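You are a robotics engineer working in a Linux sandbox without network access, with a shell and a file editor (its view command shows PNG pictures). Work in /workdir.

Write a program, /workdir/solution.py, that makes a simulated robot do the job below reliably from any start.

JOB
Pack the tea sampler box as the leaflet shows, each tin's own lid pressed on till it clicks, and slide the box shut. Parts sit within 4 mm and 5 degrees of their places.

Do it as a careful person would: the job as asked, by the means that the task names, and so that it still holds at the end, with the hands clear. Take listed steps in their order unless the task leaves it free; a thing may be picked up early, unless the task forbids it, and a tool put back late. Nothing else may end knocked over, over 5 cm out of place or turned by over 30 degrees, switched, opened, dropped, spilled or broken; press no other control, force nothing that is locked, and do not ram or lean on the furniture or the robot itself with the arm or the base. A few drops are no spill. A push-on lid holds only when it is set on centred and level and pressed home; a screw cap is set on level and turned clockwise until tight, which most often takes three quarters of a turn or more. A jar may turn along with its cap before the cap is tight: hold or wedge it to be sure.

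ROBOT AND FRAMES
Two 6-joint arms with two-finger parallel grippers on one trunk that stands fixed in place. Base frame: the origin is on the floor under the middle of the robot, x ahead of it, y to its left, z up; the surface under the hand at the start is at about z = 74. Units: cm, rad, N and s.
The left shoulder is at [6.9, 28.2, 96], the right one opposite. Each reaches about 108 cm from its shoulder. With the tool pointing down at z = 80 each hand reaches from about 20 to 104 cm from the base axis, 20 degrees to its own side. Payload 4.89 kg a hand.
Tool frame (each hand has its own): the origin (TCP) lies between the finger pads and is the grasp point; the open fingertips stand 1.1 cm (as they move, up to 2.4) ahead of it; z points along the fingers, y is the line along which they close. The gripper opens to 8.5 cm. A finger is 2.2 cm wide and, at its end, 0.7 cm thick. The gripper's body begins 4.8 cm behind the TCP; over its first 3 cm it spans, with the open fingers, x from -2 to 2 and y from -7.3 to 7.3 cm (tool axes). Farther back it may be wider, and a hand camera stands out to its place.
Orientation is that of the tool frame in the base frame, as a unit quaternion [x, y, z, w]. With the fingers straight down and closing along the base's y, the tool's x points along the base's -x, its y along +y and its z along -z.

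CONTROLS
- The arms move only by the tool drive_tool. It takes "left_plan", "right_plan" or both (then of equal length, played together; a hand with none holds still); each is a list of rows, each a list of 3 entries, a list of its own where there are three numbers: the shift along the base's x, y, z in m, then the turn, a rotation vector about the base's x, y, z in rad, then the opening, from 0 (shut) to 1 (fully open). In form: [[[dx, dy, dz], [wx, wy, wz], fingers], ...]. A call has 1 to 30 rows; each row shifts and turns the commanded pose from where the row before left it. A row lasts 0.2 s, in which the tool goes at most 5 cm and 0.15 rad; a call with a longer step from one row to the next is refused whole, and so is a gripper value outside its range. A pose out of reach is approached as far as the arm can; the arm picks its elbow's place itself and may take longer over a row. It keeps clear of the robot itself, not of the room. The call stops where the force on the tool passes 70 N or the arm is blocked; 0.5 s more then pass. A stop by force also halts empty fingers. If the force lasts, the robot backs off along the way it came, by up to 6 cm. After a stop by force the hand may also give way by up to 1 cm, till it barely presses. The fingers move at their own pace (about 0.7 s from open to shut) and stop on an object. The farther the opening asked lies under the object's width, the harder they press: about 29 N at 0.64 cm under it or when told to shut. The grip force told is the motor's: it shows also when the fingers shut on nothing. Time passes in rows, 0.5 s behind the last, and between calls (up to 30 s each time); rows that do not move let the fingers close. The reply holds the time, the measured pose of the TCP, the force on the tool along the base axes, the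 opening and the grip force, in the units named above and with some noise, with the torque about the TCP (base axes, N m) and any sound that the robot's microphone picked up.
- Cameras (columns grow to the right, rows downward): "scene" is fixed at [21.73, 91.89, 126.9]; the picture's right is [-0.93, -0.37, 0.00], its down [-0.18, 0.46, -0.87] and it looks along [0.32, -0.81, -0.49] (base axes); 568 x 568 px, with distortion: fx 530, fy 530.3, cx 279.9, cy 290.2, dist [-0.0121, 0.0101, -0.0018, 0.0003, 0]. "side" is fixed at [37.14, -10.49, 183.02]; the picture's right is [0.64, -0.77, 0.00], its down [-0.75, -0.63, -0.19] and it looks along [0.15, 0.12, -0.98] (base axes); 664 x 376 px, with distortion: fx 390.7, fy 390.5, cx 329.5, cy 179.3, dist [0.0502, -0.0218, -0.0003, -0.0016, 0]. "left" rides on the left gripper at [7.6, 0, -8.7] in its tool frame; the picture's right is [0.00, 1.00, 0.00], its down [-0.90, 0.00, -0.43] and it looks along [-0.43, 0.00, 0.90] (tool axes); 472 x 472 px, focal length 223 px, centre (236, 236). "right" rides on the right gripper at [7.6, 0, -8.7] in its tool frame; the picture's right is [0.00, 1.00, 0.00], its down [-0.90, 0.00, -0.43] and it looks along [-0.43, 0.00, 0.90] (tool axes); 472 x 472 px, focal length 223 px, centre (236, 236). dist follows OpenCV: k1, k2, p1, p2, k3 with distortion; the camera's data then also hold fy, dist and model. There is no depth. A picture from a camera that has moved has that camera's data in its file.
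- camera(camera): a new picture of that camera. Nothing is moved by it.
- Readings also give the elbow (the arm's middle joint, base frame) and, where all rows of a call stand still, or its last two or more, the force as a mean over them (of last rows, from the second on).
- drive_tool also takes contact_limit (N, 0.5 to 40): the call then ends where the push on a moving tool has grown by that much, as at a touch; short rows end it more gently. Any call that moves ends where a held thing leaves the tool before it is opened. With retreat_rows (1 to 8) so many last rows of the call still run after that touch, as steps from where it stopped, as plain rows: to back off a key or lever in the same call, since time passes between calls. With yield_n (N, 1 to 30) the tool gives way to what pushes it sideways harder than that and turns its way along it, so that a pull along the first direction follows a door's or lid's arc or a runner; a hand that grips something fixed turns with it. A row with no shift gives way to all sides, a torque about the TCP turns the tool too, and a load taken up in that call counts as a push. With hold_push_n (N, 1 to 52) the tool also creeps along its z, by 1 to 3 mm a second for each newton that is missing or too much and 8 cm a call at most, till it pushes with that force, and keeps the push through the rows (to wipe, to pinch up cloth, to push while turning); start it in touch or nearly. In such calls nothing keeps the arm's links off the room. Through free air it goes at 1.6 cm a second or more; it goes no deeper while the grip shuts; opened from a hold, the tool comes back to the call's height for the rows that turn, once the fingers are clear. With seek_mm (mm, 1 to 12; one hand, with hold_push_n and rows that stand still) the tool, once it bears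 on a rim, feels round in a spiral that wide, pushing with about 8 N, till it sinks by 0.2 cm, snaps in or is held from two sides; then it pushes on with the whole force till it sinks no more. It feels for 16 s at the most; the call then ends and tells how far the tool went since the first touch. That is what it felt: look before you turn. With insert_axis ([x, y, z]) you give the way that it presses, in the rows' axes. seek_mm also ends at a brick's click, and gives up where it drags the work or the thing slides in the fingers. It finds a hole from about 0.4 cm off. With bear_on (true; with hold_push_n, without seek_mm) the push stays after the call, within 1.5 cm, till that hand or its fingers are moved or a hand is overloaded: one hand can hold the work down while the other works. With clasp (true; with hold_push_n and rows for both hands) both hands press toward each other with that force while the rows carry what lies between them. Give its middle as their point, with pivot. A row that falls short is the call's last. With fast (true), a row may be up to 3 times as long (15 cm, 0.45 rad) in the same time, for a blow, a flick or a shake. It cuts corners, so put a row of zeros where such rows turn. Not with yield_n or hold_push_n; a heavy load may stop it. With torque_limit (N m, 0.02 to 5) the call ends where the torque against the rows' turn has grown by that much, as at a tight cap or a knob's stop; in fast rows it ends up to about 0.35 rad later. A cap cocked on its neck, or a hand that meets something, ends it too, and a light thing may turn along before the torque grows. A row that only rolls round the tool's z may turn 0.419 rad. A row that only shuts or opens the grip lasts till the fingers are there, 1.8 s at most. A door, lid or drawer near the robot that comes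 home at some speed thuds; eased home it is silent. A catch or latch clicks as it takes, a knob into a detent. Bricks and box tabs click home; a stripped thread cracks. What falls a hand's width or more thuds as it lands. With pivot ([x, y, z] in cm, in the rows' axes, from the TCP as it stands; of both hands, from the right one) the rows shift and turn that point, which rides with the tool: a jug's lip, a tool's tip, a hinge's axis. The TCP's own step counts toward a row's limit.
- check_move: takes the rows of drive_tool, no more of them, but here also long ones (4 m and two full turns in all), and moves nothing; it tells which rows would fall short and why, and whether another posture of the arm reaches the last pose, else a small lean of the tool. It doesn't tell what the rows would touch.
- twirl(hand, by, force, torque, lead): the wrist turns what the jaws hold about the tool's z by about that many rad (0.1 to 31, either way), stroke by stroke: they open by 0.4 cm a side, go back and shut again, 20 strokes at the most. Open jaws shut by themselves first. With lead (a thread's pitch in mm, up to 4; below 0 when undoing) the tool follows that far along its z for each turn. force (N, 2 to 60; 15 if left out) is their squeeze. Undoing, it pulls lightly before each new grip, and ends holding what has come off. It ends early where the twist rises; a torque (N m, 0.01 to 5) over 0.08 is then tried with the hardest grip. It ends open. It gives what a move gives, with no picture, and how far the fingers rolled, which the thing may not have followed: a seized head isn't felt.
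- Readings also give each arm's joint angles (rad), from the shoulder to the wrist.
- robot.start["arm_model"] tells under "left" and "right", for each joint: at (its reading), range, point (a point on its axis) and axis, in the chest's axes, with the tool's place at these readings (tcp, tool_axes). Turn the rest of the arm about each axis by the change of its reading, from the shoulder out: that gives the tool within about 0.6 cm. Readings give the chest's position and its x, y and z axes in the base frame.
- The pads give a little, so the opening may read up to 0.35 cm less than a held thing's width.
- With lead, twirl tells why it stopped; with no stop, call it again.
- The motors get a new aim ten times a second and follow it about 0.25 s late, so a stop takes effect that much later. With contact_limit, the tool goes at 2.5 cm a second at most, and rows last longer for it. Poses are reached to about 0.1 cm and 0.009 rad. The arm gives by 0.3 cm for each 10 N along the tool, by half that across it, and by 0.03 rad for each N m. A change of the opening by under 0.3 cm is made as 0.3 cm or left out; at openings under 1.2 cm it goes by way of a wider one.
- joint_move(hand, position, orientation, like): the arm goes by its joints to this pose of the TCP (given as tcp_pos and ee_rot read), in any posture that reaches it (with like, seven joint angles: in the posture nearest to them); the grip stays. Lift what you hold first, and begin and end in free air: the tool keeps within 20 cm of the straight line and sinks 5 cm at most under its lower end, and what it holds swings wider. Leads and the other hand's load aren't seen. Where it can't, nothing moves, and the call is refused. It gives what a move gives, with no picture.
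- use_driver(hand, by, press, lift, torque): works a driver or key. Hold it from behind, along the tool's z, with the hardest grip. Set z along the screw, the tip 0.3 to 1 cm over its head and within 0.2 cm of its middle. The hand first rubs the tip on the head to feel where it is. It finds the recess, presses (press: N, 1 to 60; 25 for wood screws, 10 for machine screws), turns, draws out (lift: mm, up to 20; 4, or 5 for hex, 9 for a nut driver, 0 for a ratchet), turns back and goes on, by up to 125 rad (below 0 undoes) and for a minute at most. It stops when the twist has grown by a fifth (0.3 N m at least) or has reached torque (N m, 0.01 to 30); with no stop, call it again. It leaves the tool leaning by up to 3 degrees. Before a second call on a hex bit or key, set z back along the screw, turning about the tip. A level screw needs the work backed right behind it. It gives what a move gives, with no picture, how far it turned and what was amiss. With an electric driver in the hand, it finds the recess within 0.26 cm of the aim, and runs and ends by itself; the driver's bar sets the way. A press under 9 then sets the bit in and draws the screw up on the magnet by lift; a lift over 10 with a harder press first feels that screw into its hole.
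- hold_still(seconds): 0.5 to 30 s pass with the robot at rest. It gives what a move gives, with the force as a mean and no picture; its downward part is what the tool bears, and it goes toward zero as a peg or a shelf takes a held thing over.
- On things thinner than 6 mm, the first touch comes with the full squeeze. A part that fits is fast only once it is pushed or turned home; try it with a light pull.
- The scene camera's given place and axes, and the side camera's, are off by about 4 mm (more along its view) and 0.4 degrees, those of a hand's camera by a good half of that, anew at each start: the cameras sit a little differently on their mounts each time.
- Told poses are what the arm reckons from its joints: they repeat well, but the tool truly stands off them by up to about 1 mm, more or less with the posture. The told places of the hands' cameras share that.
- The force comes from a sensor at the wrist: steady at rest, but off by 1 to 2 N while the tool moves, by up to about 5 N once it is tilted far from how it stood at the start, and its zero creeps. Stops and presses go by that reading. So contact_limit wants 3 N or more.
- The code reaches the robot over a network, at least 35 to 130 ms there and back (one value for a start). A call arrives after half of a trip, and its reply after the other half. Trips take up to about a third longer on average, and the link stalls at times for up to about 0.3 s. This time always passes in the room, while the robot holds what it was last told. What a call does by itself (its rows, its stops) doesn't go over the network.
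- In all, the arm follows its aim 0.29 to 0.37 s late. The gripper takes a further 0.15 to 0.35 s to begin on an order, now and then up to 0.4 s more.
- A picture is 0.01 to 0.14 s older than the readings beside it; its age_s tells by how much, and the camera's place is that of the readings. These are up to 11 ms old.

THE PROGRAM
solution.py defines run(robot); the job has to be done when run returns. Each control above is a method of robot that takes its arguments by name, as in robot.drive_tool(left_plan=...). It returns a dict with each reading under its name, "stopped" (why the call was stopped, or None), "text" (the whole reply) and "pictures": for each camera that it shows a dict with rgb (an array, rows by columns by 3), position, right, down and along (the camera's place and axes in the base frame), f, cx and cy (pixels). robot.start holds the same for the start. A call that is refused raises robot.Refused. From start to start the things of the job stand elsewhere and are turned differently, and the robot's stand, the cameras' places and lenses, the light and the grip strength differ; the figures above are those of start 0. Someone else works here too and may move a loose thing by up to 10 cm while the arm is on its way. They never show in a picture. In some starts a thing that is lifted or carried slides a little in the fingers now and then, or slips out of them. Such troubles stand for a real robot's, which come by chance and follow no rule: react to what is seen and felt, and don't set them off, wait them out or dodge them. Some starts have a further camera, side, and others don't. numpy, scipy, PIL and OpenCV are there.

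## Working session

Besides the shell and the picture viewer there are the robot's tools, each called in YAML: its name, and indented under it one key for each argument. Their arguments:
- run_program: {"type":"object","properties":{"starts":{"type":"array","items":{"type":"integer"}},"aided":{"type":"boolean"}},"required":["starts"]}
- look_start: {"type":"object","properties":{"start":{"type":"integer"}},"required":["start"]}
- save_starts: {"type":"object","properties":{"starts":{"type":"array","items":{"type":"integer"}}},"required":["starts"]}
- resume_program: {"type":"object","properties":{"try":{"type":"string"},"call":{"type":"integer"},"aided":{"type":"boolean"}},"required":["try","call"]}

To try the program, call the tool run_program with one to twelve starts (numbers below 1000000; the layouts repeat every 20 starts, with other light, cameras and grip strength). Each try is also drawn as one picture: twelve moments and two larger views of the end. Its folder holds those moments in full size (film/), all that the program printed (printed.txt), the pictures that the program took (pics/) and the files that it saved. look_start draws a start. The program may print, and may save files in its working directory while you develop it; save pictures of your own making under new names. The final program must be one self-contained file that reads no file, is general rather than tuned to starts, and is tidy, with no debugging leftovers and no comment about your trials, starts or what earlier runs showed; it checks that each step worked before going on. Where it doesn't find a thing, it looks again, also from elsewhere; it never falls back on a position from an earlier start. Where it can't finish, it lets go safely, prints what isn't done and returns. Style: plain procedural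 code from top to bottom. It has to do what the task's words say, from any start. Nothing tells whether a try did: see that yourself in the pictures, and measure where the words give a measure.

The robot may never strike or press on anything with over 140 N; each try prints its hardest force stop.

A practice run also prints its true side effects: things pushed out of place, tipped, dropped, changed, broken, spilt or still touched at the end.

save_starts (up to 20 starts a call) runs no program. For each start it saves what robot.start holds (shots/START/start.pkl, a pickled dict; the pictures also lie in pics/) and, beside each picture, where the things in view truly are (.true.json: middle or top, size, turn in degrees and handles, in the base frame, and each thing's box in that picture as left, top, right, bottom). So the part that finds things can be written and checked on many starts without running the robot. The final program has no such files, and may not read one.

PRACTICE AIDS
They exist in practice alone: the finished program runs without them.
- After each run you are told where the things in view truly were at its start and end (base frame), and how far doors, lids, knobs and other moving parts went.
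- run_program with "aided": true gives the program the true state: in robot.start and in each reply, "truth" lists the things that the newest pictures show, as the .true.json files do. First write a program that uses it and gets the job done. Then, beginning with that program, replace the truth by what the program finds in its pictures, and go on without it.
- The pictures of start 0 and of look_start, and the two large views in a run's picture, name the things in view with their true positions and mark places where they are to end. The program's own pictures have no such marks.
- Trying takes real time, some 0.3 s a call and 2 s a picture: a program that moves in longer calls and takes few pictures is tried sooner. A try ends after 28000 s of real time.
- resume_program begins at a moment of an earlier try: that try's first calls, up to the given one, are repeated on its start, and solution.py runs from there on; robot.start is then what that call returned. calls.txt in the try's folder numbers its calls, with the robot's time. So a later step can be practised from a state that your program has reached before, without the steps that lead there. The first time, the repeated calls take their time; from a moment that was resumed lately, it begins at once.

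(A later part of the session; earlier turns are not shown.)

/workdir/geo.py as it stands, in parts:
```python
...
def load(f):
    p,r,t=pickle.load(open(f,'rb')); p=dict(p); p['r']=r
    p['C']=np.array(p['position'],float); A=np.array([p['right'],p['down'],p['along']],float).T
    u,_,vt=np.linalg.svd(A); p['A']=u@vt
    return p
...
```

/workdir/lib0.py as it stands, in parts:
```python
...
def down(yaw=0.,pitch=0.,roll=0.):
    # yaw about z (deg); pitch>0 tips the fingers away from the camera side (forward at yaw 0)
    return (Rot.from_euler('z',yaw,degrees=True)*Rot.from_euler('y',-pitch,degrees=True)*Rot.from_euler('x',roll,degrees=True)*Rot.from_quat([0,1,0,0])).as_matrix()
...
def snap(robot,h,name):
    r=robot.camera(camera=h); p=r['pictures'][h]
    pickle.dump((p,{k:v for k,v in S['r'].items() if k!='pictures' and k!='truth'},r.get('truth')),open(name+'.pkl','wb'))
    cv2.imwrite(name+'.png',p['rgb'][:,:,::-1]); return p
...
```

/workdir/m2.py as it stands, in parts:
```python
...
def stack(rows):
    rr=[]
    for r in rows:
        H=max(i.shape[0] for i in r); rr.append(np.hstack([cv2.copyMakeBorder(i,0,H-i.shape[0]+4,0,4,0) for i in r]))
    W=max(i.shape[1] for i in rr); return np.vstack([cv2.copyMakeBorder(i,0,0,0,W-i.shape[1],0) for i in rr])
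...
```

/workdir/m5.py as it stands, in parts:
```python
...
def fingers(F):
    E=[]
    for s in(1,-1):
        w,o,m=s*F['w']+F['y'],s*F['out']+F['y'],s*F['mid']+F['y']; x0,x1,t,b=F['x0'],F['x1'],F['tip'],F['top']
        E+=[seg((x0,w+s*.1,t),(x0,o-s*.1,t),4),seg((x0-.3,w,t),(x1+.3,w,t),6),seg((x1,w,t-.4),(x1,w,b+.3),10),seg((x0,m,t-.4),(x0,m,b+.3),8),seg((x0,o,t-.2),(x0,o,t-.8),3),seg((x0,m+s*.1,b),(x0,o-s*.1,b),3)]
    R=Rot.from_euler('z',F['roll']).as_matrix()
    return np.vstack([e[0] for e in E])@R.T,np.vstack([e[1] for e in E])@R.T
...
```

```bash
cd /workdir
mkdir -p src dev; ls runs/008_start0/pics runs/003_start0/pics | head -14 | tr '\n' ' '
cat > src/a_head.py <<'E'
"""Packs the tea sampler box in the leaflet's order: dividers, tins, their lids, scoop, sliding lid.

Lengths are in cm, angles in degrees, poses are 4 x 4 matrices. The right hand fits the wooden parts and the left
hand the tins and their lids ("caps"). Everything is located by matching the parts' edges in the hand cameras.
"""
from types import SimpleNamespace

import cv2
import numpy as np
from scipy.optimize import linear_sum_assignment
from scipy.spatial.transform import Rotation

HANDS = ("left", "right")
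ARM_FOOT = {"left": (6.0, 42.0), "right": (6.0, -42.0)}
FULL_OPENING = 8.53
TRAVEL = 15.0

# The box's frame lies on the table under its middle; x points to the end where the lid slides in.
FLOOR, LEDGE, RIM = 0.6, 5.2, 6.2
INNER_X, INNER_Y = 10.9, 5.6
LONG_SEAT = -1.7
SHORT_SEATS = (-5.3, 0.5, 6.3)
CELLS = {"rooibos": (-8.2, 2.9), "blue pea": (-8.2, -2.9), "mint": (-2.4, 2.9), "fennel": (-2.4, -2.9),
         "hibiscus": (3.4, 2.9), "cacao": (3.4, -2.9)}
DIVIDER_HEIGHT, LONG_HALF, SHORT_HALF = 3.6, 9.15, 5.55
TIN_HEIGHT, CAP_HEIGHT = 3.9, 1.2


class Trouble(Exception):
    """A step that did not work."""


E
cat > src/b_geom.py <<'E'
# ---------------------------------------------------------------- geometry

def frame(x=0.0, y=0.0, z=0.0, yaw=0.0, pitch=0.0, roll=0.0):
    pose = np.eye(4)
    pose[:3, :3] = Rotation.from_euler("ZYX", [yaw, pitch, roll], degrees=True).as_matrix()
    pose[:3, 3] = x, y, z
    return pose


def nudge(step):
    """The pose for a shift and a rotation vector (rad)."""
    pose = np.eye(4)
    pose[:3, :3] = cv2.Rodrigues(np.asarray(step[3:6], float))[0]
    pose[:3, 3] = step[:3]
    return pose


def inverse(pose):
    return np.linalg.inv(pose)


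def apply(pose, points):
    return np.asarray(points, float) @ pose[:3, :3].T + pose[:3, 3]


def raised(pose, height):
    return frame(z=height) @ pose


def wrap(angle):
    return (angle + 180.0) % 360.0 - 180.0


def yaw_of(pose):
    return np.degrees(np.arctan2(pose[1, 0], pose[0, 0]))


def tilt_of(pose):
    return np.degrees(np.arccos(np.clip(pose[2, 2], -1, 1)))


def apart(a, b):
    return np.linalg.norm(a[:2, 3] - b[:2, 3])


DOWN = frame(pitch=180.0)


def tool_at(x, y, z, yaw=0.0):
    """The tool pointing down; its camera looks towards yaw."""
    return frame(x, y, z, yaw) @ DOWN


def heading(tool):
    return yaw_of(tool @ DOWN)


def tip_length(width):
    """How far the fingertips stand ahead of the TCP at this opening."""
    return float(np.interp(width, [0.0, 1.5, 3.0, 4.85, 6.5, FULL_OPENING], [2.40, 2.43, 2.36, 2.14, 1.77, 1.1]))


# ---------------------------------------------------------------- shapes: edges to look for, blocks that hide them

def line(a, b, count):
    a, b = np.array(a, float), np.array(b, float)
    points = a + np.outer((np.arange(count) + 0.5) / count, b - a)
    return np.hstack([points, np.tile((b - a) / np.linalg.norm(b - a), (count, 1))])


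def circle(radius, z, count, x=0.0, y=0.0):
    a = np.arange(count) * 2 * np.pi / count
    return np.stack([x + radius * np.cos(a), y + radius * np.sin(a), z + 0 * a, -np.sin(a), np.cos(a), 0 * a], 1)


def mirrored(*edges):
    """The edges and their mirror images in y."""
    edges = np.vstack(edges)
    return np.vstack([edges, edges * [1, -1, 1, 1, -1, 1]])


def shape(edges, blocks=()):
    return SimpleNamespace(edges=np.vstack(edges), blocks=np.array(blocks, float).reshape(-1, 6))


def box_shape(spots):
    edges = [mirrored(line((-11.5, 6.38, RIM), (11.5, 6.38, RIM), 44), line((-11.1, 5.6, RIM), (10.7, 5.6, RIM), 30),
                      line((11.68, 6.38, 0.5), (11.68, 6.38, 6), 8), line((-11.68, 6.38, 0.5), (-11.68, 6.38, 6), 8)),
             line((-11.68, -6.2, RIM), (-11.68, 6.2, RIM), 30), line((-11.3, -5.4, RIM), (-11.3, 5.4, RIM), 12),
             line((11.68, -5.8, 5.18), (11.68, 5.8, 5.18), 30), line((10.9, -5.4, 5.18), (10.9, 5.4, 5.18), 18)]
    edges += [circle(2.1, 0.67, 28, *CELLS[name]) for name in spots]
    blocks = [(-11.7, 11.7, 5.6, 6.4, 0, RIM), (-11.7, 11.7, -6.4, -5.6, 0, RIM),
              (10.9, 11.7, -6.4, 6.4, 0, LEDGE), (-11.7, -10.9, -6.4, 6.4, 0, LEDGE), (-11.7, -11.3, -6.4, 6.4, 0, RIM)]
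    return shape(edges, blocks)


def divider_shape(half, slots=()):
    """The frame lies at the middle of the lower edge."""
    top = DIVIDER_HEIGHT
    ends = [-half] + [slot + side for slot in slots for side in (-0.25, 0.25)] + [half]
    edges = [line((x, -0.13, top), (x, 0.13, top), 4) for x in ends]
    edges += [line((x, -0.13, 0), (x, 0.13, 0), 2) for x in (-half, half)]
    edges += [mirrored(line((a + 0.1, 0.2, top), (b - 0.1, 0.2, top), int(2 * (b - a))))
              for a, b in zip(ends[::2], ends[1::2])]
    edges += [mirrored(line((x, 0.2, 0.3), (x, 0.2, top - 0.3), 5)) for x in (-half, half)]
    return shape(edges, [(-half, half, -0.2, 0.2, 0, top)])


def gripper_blocks(width):
    inner, outer, tip = width / 2 - 0.25, width / 2 + 1.5, tip_length(width)
    return np.array([(-1.25, 1.25, inner, outer, -4, tip + 0.1), (-1.25, 1.25, -outer, -inner, -4, tip + 0.1),
                     (-2.0, 2.0, inner - 1, 8, -9, tip - 3.6), (-2.0, 2.0, -8, 1 - inner, -9, tip - 3.6),
                     (-4.0, 2.6, -8, 8, -9, -4.6)])


EMPTY_BOX, FILLED_BOX = box_shape([name for name in CELLS if name != "cacao"]), box_shape([])
LONG = divider_shape(LONG_HALF, [seat - LONG_SEAT for seat in SHORT_SEATS])
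SHORT = divider_shape(SHORT_HALF)
OPEN_PADS = shape([mirrored(line((1.1, 4.22, 0.70), (1.1, 4.80, 0.70), 5), line((0.8, 4.11, 0.69), (-0.5, 4.11, 0.69), 6),
                            line((-0.78, 4.11, 0.2), (-0.78, 4.11, -2.4), 10), line((1.1, 4.4, 0.3), (1.1, 4.4, -2.5), 8),
                            line((1.1, 4.91, 0.5), (1.1, 4.91, -0.1), 3))])


E
cat > src/c_arm.py <<'E'
# ---------------------------------------------------------------- moving

def tool_pose(job, hand):
    pose = frame(*job.now[hand + "_tcp_pos"])
    pose[:3, :3] = Rotation.from_quat(job.now[hand + "_ee_rot"]).as_matrix()
    return pose


def opening(job, hand):
    return job.now[hand + "_gripper_width"]


def wrist_angle(hand, tool):
    """The tool's turn against its arm; the wrist allows about 170 degrees either way."""
    x, y = tool[:2, 3] - ARM_FOOT[hand]
    return wrap(heading(tool) - np.degrees(np.arctan2(y, x)))


def between(hand, a, b, share):
    """A pose on the straight way from a to b, turning the way round that the wrist can."""
    turn = wrap(heading(b) - heading(a))
    turn += 360.0 * round((wrist_angle(hand, b) - wrist_angle(hand, a) - turn) / 360.0)
    lean = Rotation.from_matrix((frame(yaw=-turn) @ b)[:3, :3] @ a[:3, :3].T).as_rotvec()
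    pose = frame(yaw=turn * share) @ nudge(np.r_[0, 0, 0, lean * share]) @ a
    pose[:3, 3] = a[:3, 3] + share * (b[:3, 3] - a[:3, 3])
    return pose


def difference(a, b):
    """The shift (cm) and the turn (rad) from pose a to pose b, along the base's axes."""
    return b[:3, 3] - a[:3, 3], Rotation.from_matrix(b[:3, :3] @ a[:3, :3].T).as_rotvec()


def stretch(hand, a, b, step):
    """Poses, one a row, from a to b; long ways begin and end slowly."""
    turn = 8 * np.linalg.norm(difference(a, between(hand, a, b, 1 / 8))[1])
    count = max(1, int(np.ceil(max(np.linalg.norm(b[:3, 3] - a[:3, 3]) / step, turn / 0.14))))
    speeds = [0.5] + [1.0] * (count - 1) + [0.5] if count > 2 and step > 1 else [1.0] * count
    return [between(hand, a, b, share) for share in np.cumsum(speeds) / sum(speeds)]


def play(job, plans, **options):
    """Drives the hands through their lists of poses. Returns why it stopped, or None."""
    count = max(len(poses) for poses in plans.values())
    plans = {hand: [job.aim[hand]] + poses + poses[-1:] * (count - len(poses)) for hand, poses in plans.items()}
    for first in range(0, count, 30):
        parts = {hand: poses[first:first + 31] for hand, poses in plans.items()}
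        rows = {hand + "_plan": [[(shift / 100).tolist(), turn.tolist(), job.fingers[hand] / FULL_OPENING]
                                 for shift, turn in map(difference, poses, poses[1:])] for hand, poses in parts.items()}
        job.now = job.robot.drive_tool(**rows, **options)
        job.sounds += sounds_in(job.now)
        for hand, poses in parts.items():
            job.aim[hand] = halted_aim(poses, tool_pose(job, hand)) if job.now["stopped"] else poses[-1]
        if job.now["stopped"]:
            return job.now["stopped"]
    return None


def sounds_in(reply):
    return [text for text in reply["text"].lower().splitlines() if "sound" in text or "heard" in text]


def halted_aim(poses, reached):
    """Where on its rows the commanded pose was left by a stop."""
    fine = [between("left", a, b, share) if wrap(heading(a) - heading(b)) == 0 else a @ nudge(share * twist(a, b))
            for a, b in zip(poses, poses[1:]) for share in np.linspace(0, 1, 11)]
    gaps = [np.linalg.norm(np.concatenate(difference(pose, reached)) * [1, 1, 1, 5, 5, 5]) for pose in fine]
    return fine[int(np.argmin(gaps))] if min(gaps) < 0.3 else reached


def twist(a, b):
    step = inverse(a) @ b
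    return np.r_[step[:3, 3], Rotation.from_matrix(step[:3, :3]).as_rotvec()]


def route(job, hand, goals, step):
    poses = [job.aim[hand]]
    for goal in goals:
        poses += stretch(hand, poses[-1], goal, step)
    return poses[1:]


def move(job, hand, *goals, step=4.0):
    """Through free air; the hand has to arrive."""
    for _ in range(3):
        stopped = play(job, {hand: route(job, hand, goals, step)})
        if stopped:
            raise Trouble(f"the {hand} hand was stopped: {stopped}")
        shift, turn = difference(tool_pose(job, hand), goals[-1])
        if np.linalg.norm(shift) < 0.3 and np.linalg.norm(turn) < 0.02:
            return
        play(job, {hand: [job.aim[hand]] * 2})
        job.aim[hand], goals = tool_pose(job, hand), goals[-1:]
    raise Trouble(f"the {hand} hand cannot reach its goal")


def settle(job, hand, goal, within=0.035):
    """Ends a move in free air by taking out what the joints' dead band leaves."""
    move(job, hand, goal, step=2.0)
    for _ in range(4):
        shift = goal[:3, 3] - tool_pose(job, hand)[:3, 3]
        if np.linalg.norm(shift[:2]) < within:
            break
        play(job, {hand: [frame(*(0.6 * shift)) @ job.aim[hand]]})
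        job.aim[hand] = frame(*(-0.3 * shift)) @ job.aim[hand]


def feel(job, hand, *goals, limit=4.0, step=0.4):
    """Moves gently. Returns True if something was touched on the way."""
    return play(job, {hand: route(job, hand, goals, step)}, contact_limit=limit) is not None


def set_fingers(job, hand, width):
    job.fingers[hand] = float(np.clip(width, 0.0, FULL_OPENING))
    play(job, {hand: [job.aim[hand]] * 3})
    return opening(job, hand)


def force(job, hand):
    """The mean force on the resting tool."""
    play(job, {hand: [job.aim[hand]] * 2})
    return np.array(job.now.get(hand + "_mean force", job.now[hand + "_ft_force"]))


def rise(job, hand, height=TRAVEL):
    gap = job.table[hand] + height - job.aim[hand][2, 3]
    if gap > 0.2:
        move(job, hand, raised(job.aim[hand], gap))


def travel(job, hand, goal, step=4.0):
    """Up, across above the things on the table, and down."""
    start, safe = job.aim[hand], job.table[hand] + TRAVEL
    goals = [raised(pose, safe - pose[2, 3]) for pose in (start, goal) if pose[2, 3] < safe - 0.5]
    move(job, hand, *goals, goal, step=step)


def park(job, hand):
    side = 1 if hand == "left" else -1
    travel(job, hand, tool_at(42.0, side * 45.0, job.table[hand] + 30.0))


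E
cat > src/d_vision.py <<'E'
# ---------------------------------------------------------------- seeing

def camera_pose(picture):
    axes = np.array([picture["right"], picture["down"], picture["along"]], float).T
    pose = frame(*picture["position"])
    pose[:3, :3] = Rotation.from_matrix(axes).as_matrix()
    return pose


def take(job, hand):
    """A picture from a hand's camera, with the tool's pose and opening at that moment."""
    picture = job.robot.camera(camera=hand)["pictures"][hand]
    return SimpleNamespace(hand=hand, rgb=cv2.GaussianBlur(np.asarray(picture["rgb"], np.float32), (0, 0), 0.7),
                           tool=camera_pose(picture) @ inverse(job.told_mount[hand]), width=opening(job, hand),
                           f=picture["f"], centre=np.array([picture["cx"], picture["cy"]]) - 0.5)


def eye(job, view):
    return view.tool @ job.mount[view.hand]


def pixels(view, points):
    """Where points in the camera's frame show."""
    return view.centre + view.f * points[..., :2] / np.maximum(points[..., 2:], 0.1)


def sample(image, at):
    at = np.asarray(at, np.float32)
    return cv2.remap(image, at[..., 0], at[..., 1], cv2.INTER_CUBIC, borderMode=cv2.BORDER_REPLICATE)


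def hidden(origin, points, blocks):
    """Which points the blocks hide from an eye at origin."""
    rays = origin - points
    rays[np.abs(rays) < 1e-9] = 1e-9
    low = (blocks[None, :, 0::2] + 0.04 - points[:, None]) / rays[:, None]
    high = (blocks[None, :, 1::2] - 0.04 - points[:, None]) / rays[:, None]
    enter, leave = np.minimum(low, high).max(2), np.maximum(low, high).min(2)
    return ((leave > enter) & (leave > 0) & (enter < 1)).any(1)


def in_sight(job, view, points, covers=()):
    """Which points (base frame) the picture shows. Covers are pairs of a pose and blocks."""
    camera = eye(job, view)
    at = pixels(view, apply(inverse(camera), points))
    seen = (at.min(1) > 5) & (at.max(1) < len(view.rgb) - 6)
    for pose, blocks in [(view.tool, gripper_blocks(view.width)), *covers]:
        seen &= ~hidden(apply(inverse(pose), camera[:3, 3]), apply(inverse(pose), points), blocks)
    return seen


def edges_in_sight(job, view, thing, pose, covers=()):
    return thing.edges[in_sight(job, view, apply(pose, thing.edges[:, :3]), [(pose, thing.blocks), *covers])]


def find_edges(view, to_camera, edges, reach):
    """Looks across each edge for the step in colour. Returns its pixel, the normal there and a weight."""
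    at = pixels(view, apply(to_camera, edges[:, :3]))
    along = pixels(view, apply(to_camera, edges[:, :3] + 0.02 * edges[:, 3:])) - at
    along /= np.linalg.norm(along, axis=1, keepdims=True) + 1e-9
    normal = along[:, ::-1] * [1, -1]
    offsets = np.arange(-reach - 1, reach + 1.01, 0.25)
    across = at[:, None] + offsets[None, :, None] * normal[:, None]
    profile = sum(sample(view.rgb, across + k * along[:, None]) for k in (-1.2, 0, 1.2)) / 3
    slope, offsets = np.linalg.norm(profile[:, 4:] - profile[:, :-4], axis=2), offsets[3:-3]
    before, middle, after = slope[:, :-2], slope[:, 1:-1], slope[:, 2:]
    score = np.where((middle > before) & (middle >= after), middle * np.exp(-0.85 * (offsets / reach) ** 2), 0)
    best = np.arange(len(at)), score.argmax(1)
    vertex = (before[best] - after[best]) / (2 * (before[best] - 2 * middle[best] + after[best]) - 1e-6)
    found = at + (offsets[best[1]] + 0.25 * np.clip(vertex, -0.5, 0.5))[:, None] * normal
    return found, normal, np.where(score[best] > 2.5, np.minimum(1.0, middle[best] / 14), 0) ** 2


def align(terms, layout, spread, reaches):
    """Finds the unknowns that lay edges onto pictures. Terms are pairs of a view and edges; layout(unknowns) gives
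    each term's transform into its camera. Returns the unknowns and, for each term, which edges are confirmed."""
    spread, x = np.array(spread, float), np.zeros(len(spread))
    for reach in reaches:
        found = [find_edges(view, to_camera, edges, reach)
                 for (view, edges), to_camera in zip(terms, layout(x * spread))]
        strength = np.concatenate([weights for _, _, weights in found])

        def misses(guess):
            return np.concatenate([((pixels(view, apply(to_camera, edges[:, :3])) - at) * normal).sum(1) for
                                   (view, edges), to_camera, (at, normal, _) in zip(terms, layout(guess * spread), found)])

        slopes = np.stack([(misses(x + 0.01 * unit) - misses(x)) / 0.01 for unit in np.eye(len(x))], 1)
        for _ in range(5):
            miss = misses(x)
            weighted = slopes.T * strength / (1 + (miss / (0.28 * reach)) ** 2)
            x = x - np.linalg.solve(weighted @ slopes + 0.5 * np.eye(len(x)), weighted @ miss + 0.5 * x)
    confirmed = (np.abs(misses(x)) < 0.8) & (strength > 0.1)
    return x * spread, np.split(confirmed, np.cumsum([len(edges) for _, edges in terms])[:-1])


def fit(job, views, thing, pose, spread, reaches=(4, 2.5, 1.5), covers=()):
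    """Refines a thing's pose. Spread tells how far each shift and turn (rad), in its own frame, may be off.
    Returns the pose and the share of its edges that the pictures confirm."""
    terms = [(view, edges_in_sight(job, view, thing, pose, covers)) for view in views]
    terms = [(view, edges) for view, edges in terms if len(edges) >= 6]
    if not terms:
        return pose, 0.0
    to_cameras = [inverse(eye(job, view)) @ pose for view, _ in terms]
    step, confirmed = align(terms, lambda x: [to_camera @ nudge(x) for to_camera in to_cameras], spread, reaches)
    return pose @ nudge(step), float(np.concatenate(confirmed).mean())


def viewpoint(point, height, yaw, ahead=9.0):
    """The tool pose whose camera, that high above the point, sees it so many degrees ahead of straight down."""
    return tool_at(*point[:2], point[2] + height - 8.7, yaw) @ frame(x=height * np.tan(np.radians(ahead)) - 7.6)


def look(job, hand, tool):
    travel(job, hand, tool)
    play(job, {hand: [tool]})
    return take(job, hand)


def calibrate(job, hand, pad_views, box_views):
    """Works out how the camera sits on its hand, from the open fingers and from several sights of the empty box.
    Returns the share of the box's edges that are confirmed."""
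    terms = [(view, OPEN_PADS.edges) for view in pad_views + box_views]
    pads, mount, box = len(terms), job.mount[hand], job.box
    terms += [(view, edges_in_sight(job, view, EMPTY_BOX, box)) for view in box_views]

    def layout(x):
        to_camera = inverse(mount @ nudge(x[:6]))
        placed = box @ nudge([*x[6:9], 0, 0, x[9]])
        return [to_camera] * pads + [to_camera @ inverse(view.tool) @ placed for view in box_views]

    spread = [0.3, 0.3, 0.4, 0.004, 0.004, 0.004, 1.0, 1.0, 1.0, 0.05]
    x, confirmed = align(terms, layout, spread, (7, 5, 3.5, 2.5, 1.5, 1.5))
    job.mount[hand] = mount @ nudge(x[:6])
    if box_views:
        job.box = box @ nudge([*x[6:9], 0, 0, x[9]])
        job.table[hand] = job.box[2, 3]
    return float(np.concatenate(confirmed[pads:] or confirmed).mean())


E
cat > dev/off.py <<'E'
# offline helpers: load the sources and turn saved pictures into views
import glob,pickle,json,sys,os
exec(''.join(open(f).read() for f in sorted(glob.glob('/workdir/src/*.py'))))
def blank_job():
    return SimpleNamespace(mount={},told_mount={},table={h:74. for h in HANDS},now={},box=None,leaflet=None)
def pkl_view(job,f):
    p,r,t=pickle.load(open(f,'rb')); h='left' if '_left' in f else 'right'
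    job.now=r
    if h not in job.mount:
        job.told_mount[h]=inverse(tool_pose(job,h))@camera_pose(p); job.mount[h]=job.told_mount[h].copy()
    job.robot=SimpleNamespace(camera=lambda camera:{'pictures':{h:p}})
    v=take(job,h); v.truth=t; return v
def tpose(t,z=74.): return frame(t['centre'][0],t['centre'][1],z,t['yaw'])
def draw(job,view,items,scale=2,crop=None,gam=0.7):
    im=(255*(np.clip(view.rgb[:,:,::-1],0,255)/255)**gam).astype(np.uint8); x0,y0,x1,y1=crop or (0,0,472,400)
    im=cv2.resize(im[y0:y1,x0:x1],None,fx=scale,fy=scale,interpolation=cv2.INTER_CUBIC)
    for k,(th,pose) in enumerate(items):
        e=edges_in_sight(job,view,th,pose)
        for a in (pixels(view,apply(inverse(eye(job,view))@pose,e[:,:3]))-[x0,y0]+.5)*scale-.5:
            cv2.circle(im,(int(a[0]*4),int(a[1]*4)),3,[(0,255,0),(255,0,255),(255,255,0),(0,0,255)][k%4],-1,cv2.LINE_AA,2)
    return im
def sheet(ims,cols,out='/workdir/v/a.png'):
    H=max(i.shape[0] for i in ims);W=max(i.shape[1] for i in ims)
    ims=[cv2.copyMakeBorder(i,0,H-i.shape[0],0,W-i.shape[1],0) for i in ims]
    while len(ims)%cols: ims.append(np.zeros_like(ims[0]))
    cv2.imwrite(out,np.vstack([np.hstack(ims[i:i+cols]) for i in range(0,len(ims),cols)]))
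E
cat > t_cal.py <<'E'
exec(open('dev/off.py').read())
import time
rows=[]
for d in sorted(glob.glob('runs/00[456]_start*')):
  for h in HANDS:
    job=blank_job(); ov=[pkl_view(job,f'{d}/ov_{h}{k}.pkl') for k in range(3)]; V=[pkl_view(job,f'{d}/cal_{h}{k}.pkl') for k in range(6)]
    t=tpose([t for t in V[0].truth if t['name']=='sampler box'][0]); job.box=t@frame(.3,-.3,0,1)
    t0=time.process_time()
    a=calibrate(job,h,ov,[]); m0=job.mount[h]
    job.box,s=fit(job,V[:1],EMPTY_BOX,job.box,[1,1,1,0,0,.05],(6,4,2.5,1.5))
    b=calibrate(job,h,ov,V[:4] if 0 else [V[0],V[1],V[2],V[3]]); t1=time.process_time()-t0
    per=[twist(job.box,fit(job,[v],EMPTY_BOX,job.box,[.3,.3,0,0,0,.02])[0]) for v in V]
    per2=[twist(job.box,fit(job,[v],FILLED_BOX,job.box,[.3,.3,0,0,0,.02])[0]) for v in V]
    rows.append(np.r_[a,s,b,twist(t,job.box)[[0,1,2,5]],twist(m0,job.mount[h]),np.std(per,0)[[0,1,5]],np.array(per2)[1,[0,1,5]]-np.array(per)[1,[0,1,5]],t1])
rows=np.array(rows); np.set_printoptions(linewidth=200,precision=4,suppress=True)
for n,r in zip('pad s b bx by bz byaw mx my mz rx ry rz sx sy syaw fx fy fyaw t'.split(),rows.T): print(n,np.array([r.mean(),r.std(),r.min(),r.max()]))
E
python3 t_cal.py
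```

```text
runs/003_start0/pics: 000_left.json 000_left.png 000_right.json 000_right.png 000_scene.json 000_scene.png 000_side.json 000_side.png 005_left.json 005_left.png 007_left.json 007_left.png 009_left.json pad [0.9591 0.0899 0.4219 1.    ]
s [0.9693 0.0721 0.5344 1.    ]
b [0.9611 0.069  0.5511 0.9971]
bx [-0.0146  0.0884 -0.4067  0.1197]
by [-0.0074  0.0661 -0.2979  0.1042]
bz [-0.0059  0.1187 -0.6663  0.1169]
byaw [ 0.0009  0.0049 -0.0109  0.0117]
mx [ 0.006   0.0434 -0.0774  0.1672]
my [-0.0089  0.0346 -0.162   0.0547]
mz [ 0.0087  0.0367 -0.0307  0.2188]
rx [-0.0005  0.0025 -0.005   0.005 ]
ry [-0.0001  0.0019 -0.003   0.0051]
rz [ 0.0007  0.0045 -0.008   0.0186]
sx [0.015  0.0092 0.0048 0.0543]
sy [0.0178 0.0115 0.0039 0.0759]
syaw [0.0005 0.0004 0.0001 0.0027]
fx [-0.0025  0.004  -0.0253  0.0013]
fy [-0.0016  0.0028 -0.0075  0.0057]
fyaw [ 0.0001  0.0002 -0.0005  0.0006]
t [0.1236 0.0039 0.1156 0.1321]
```

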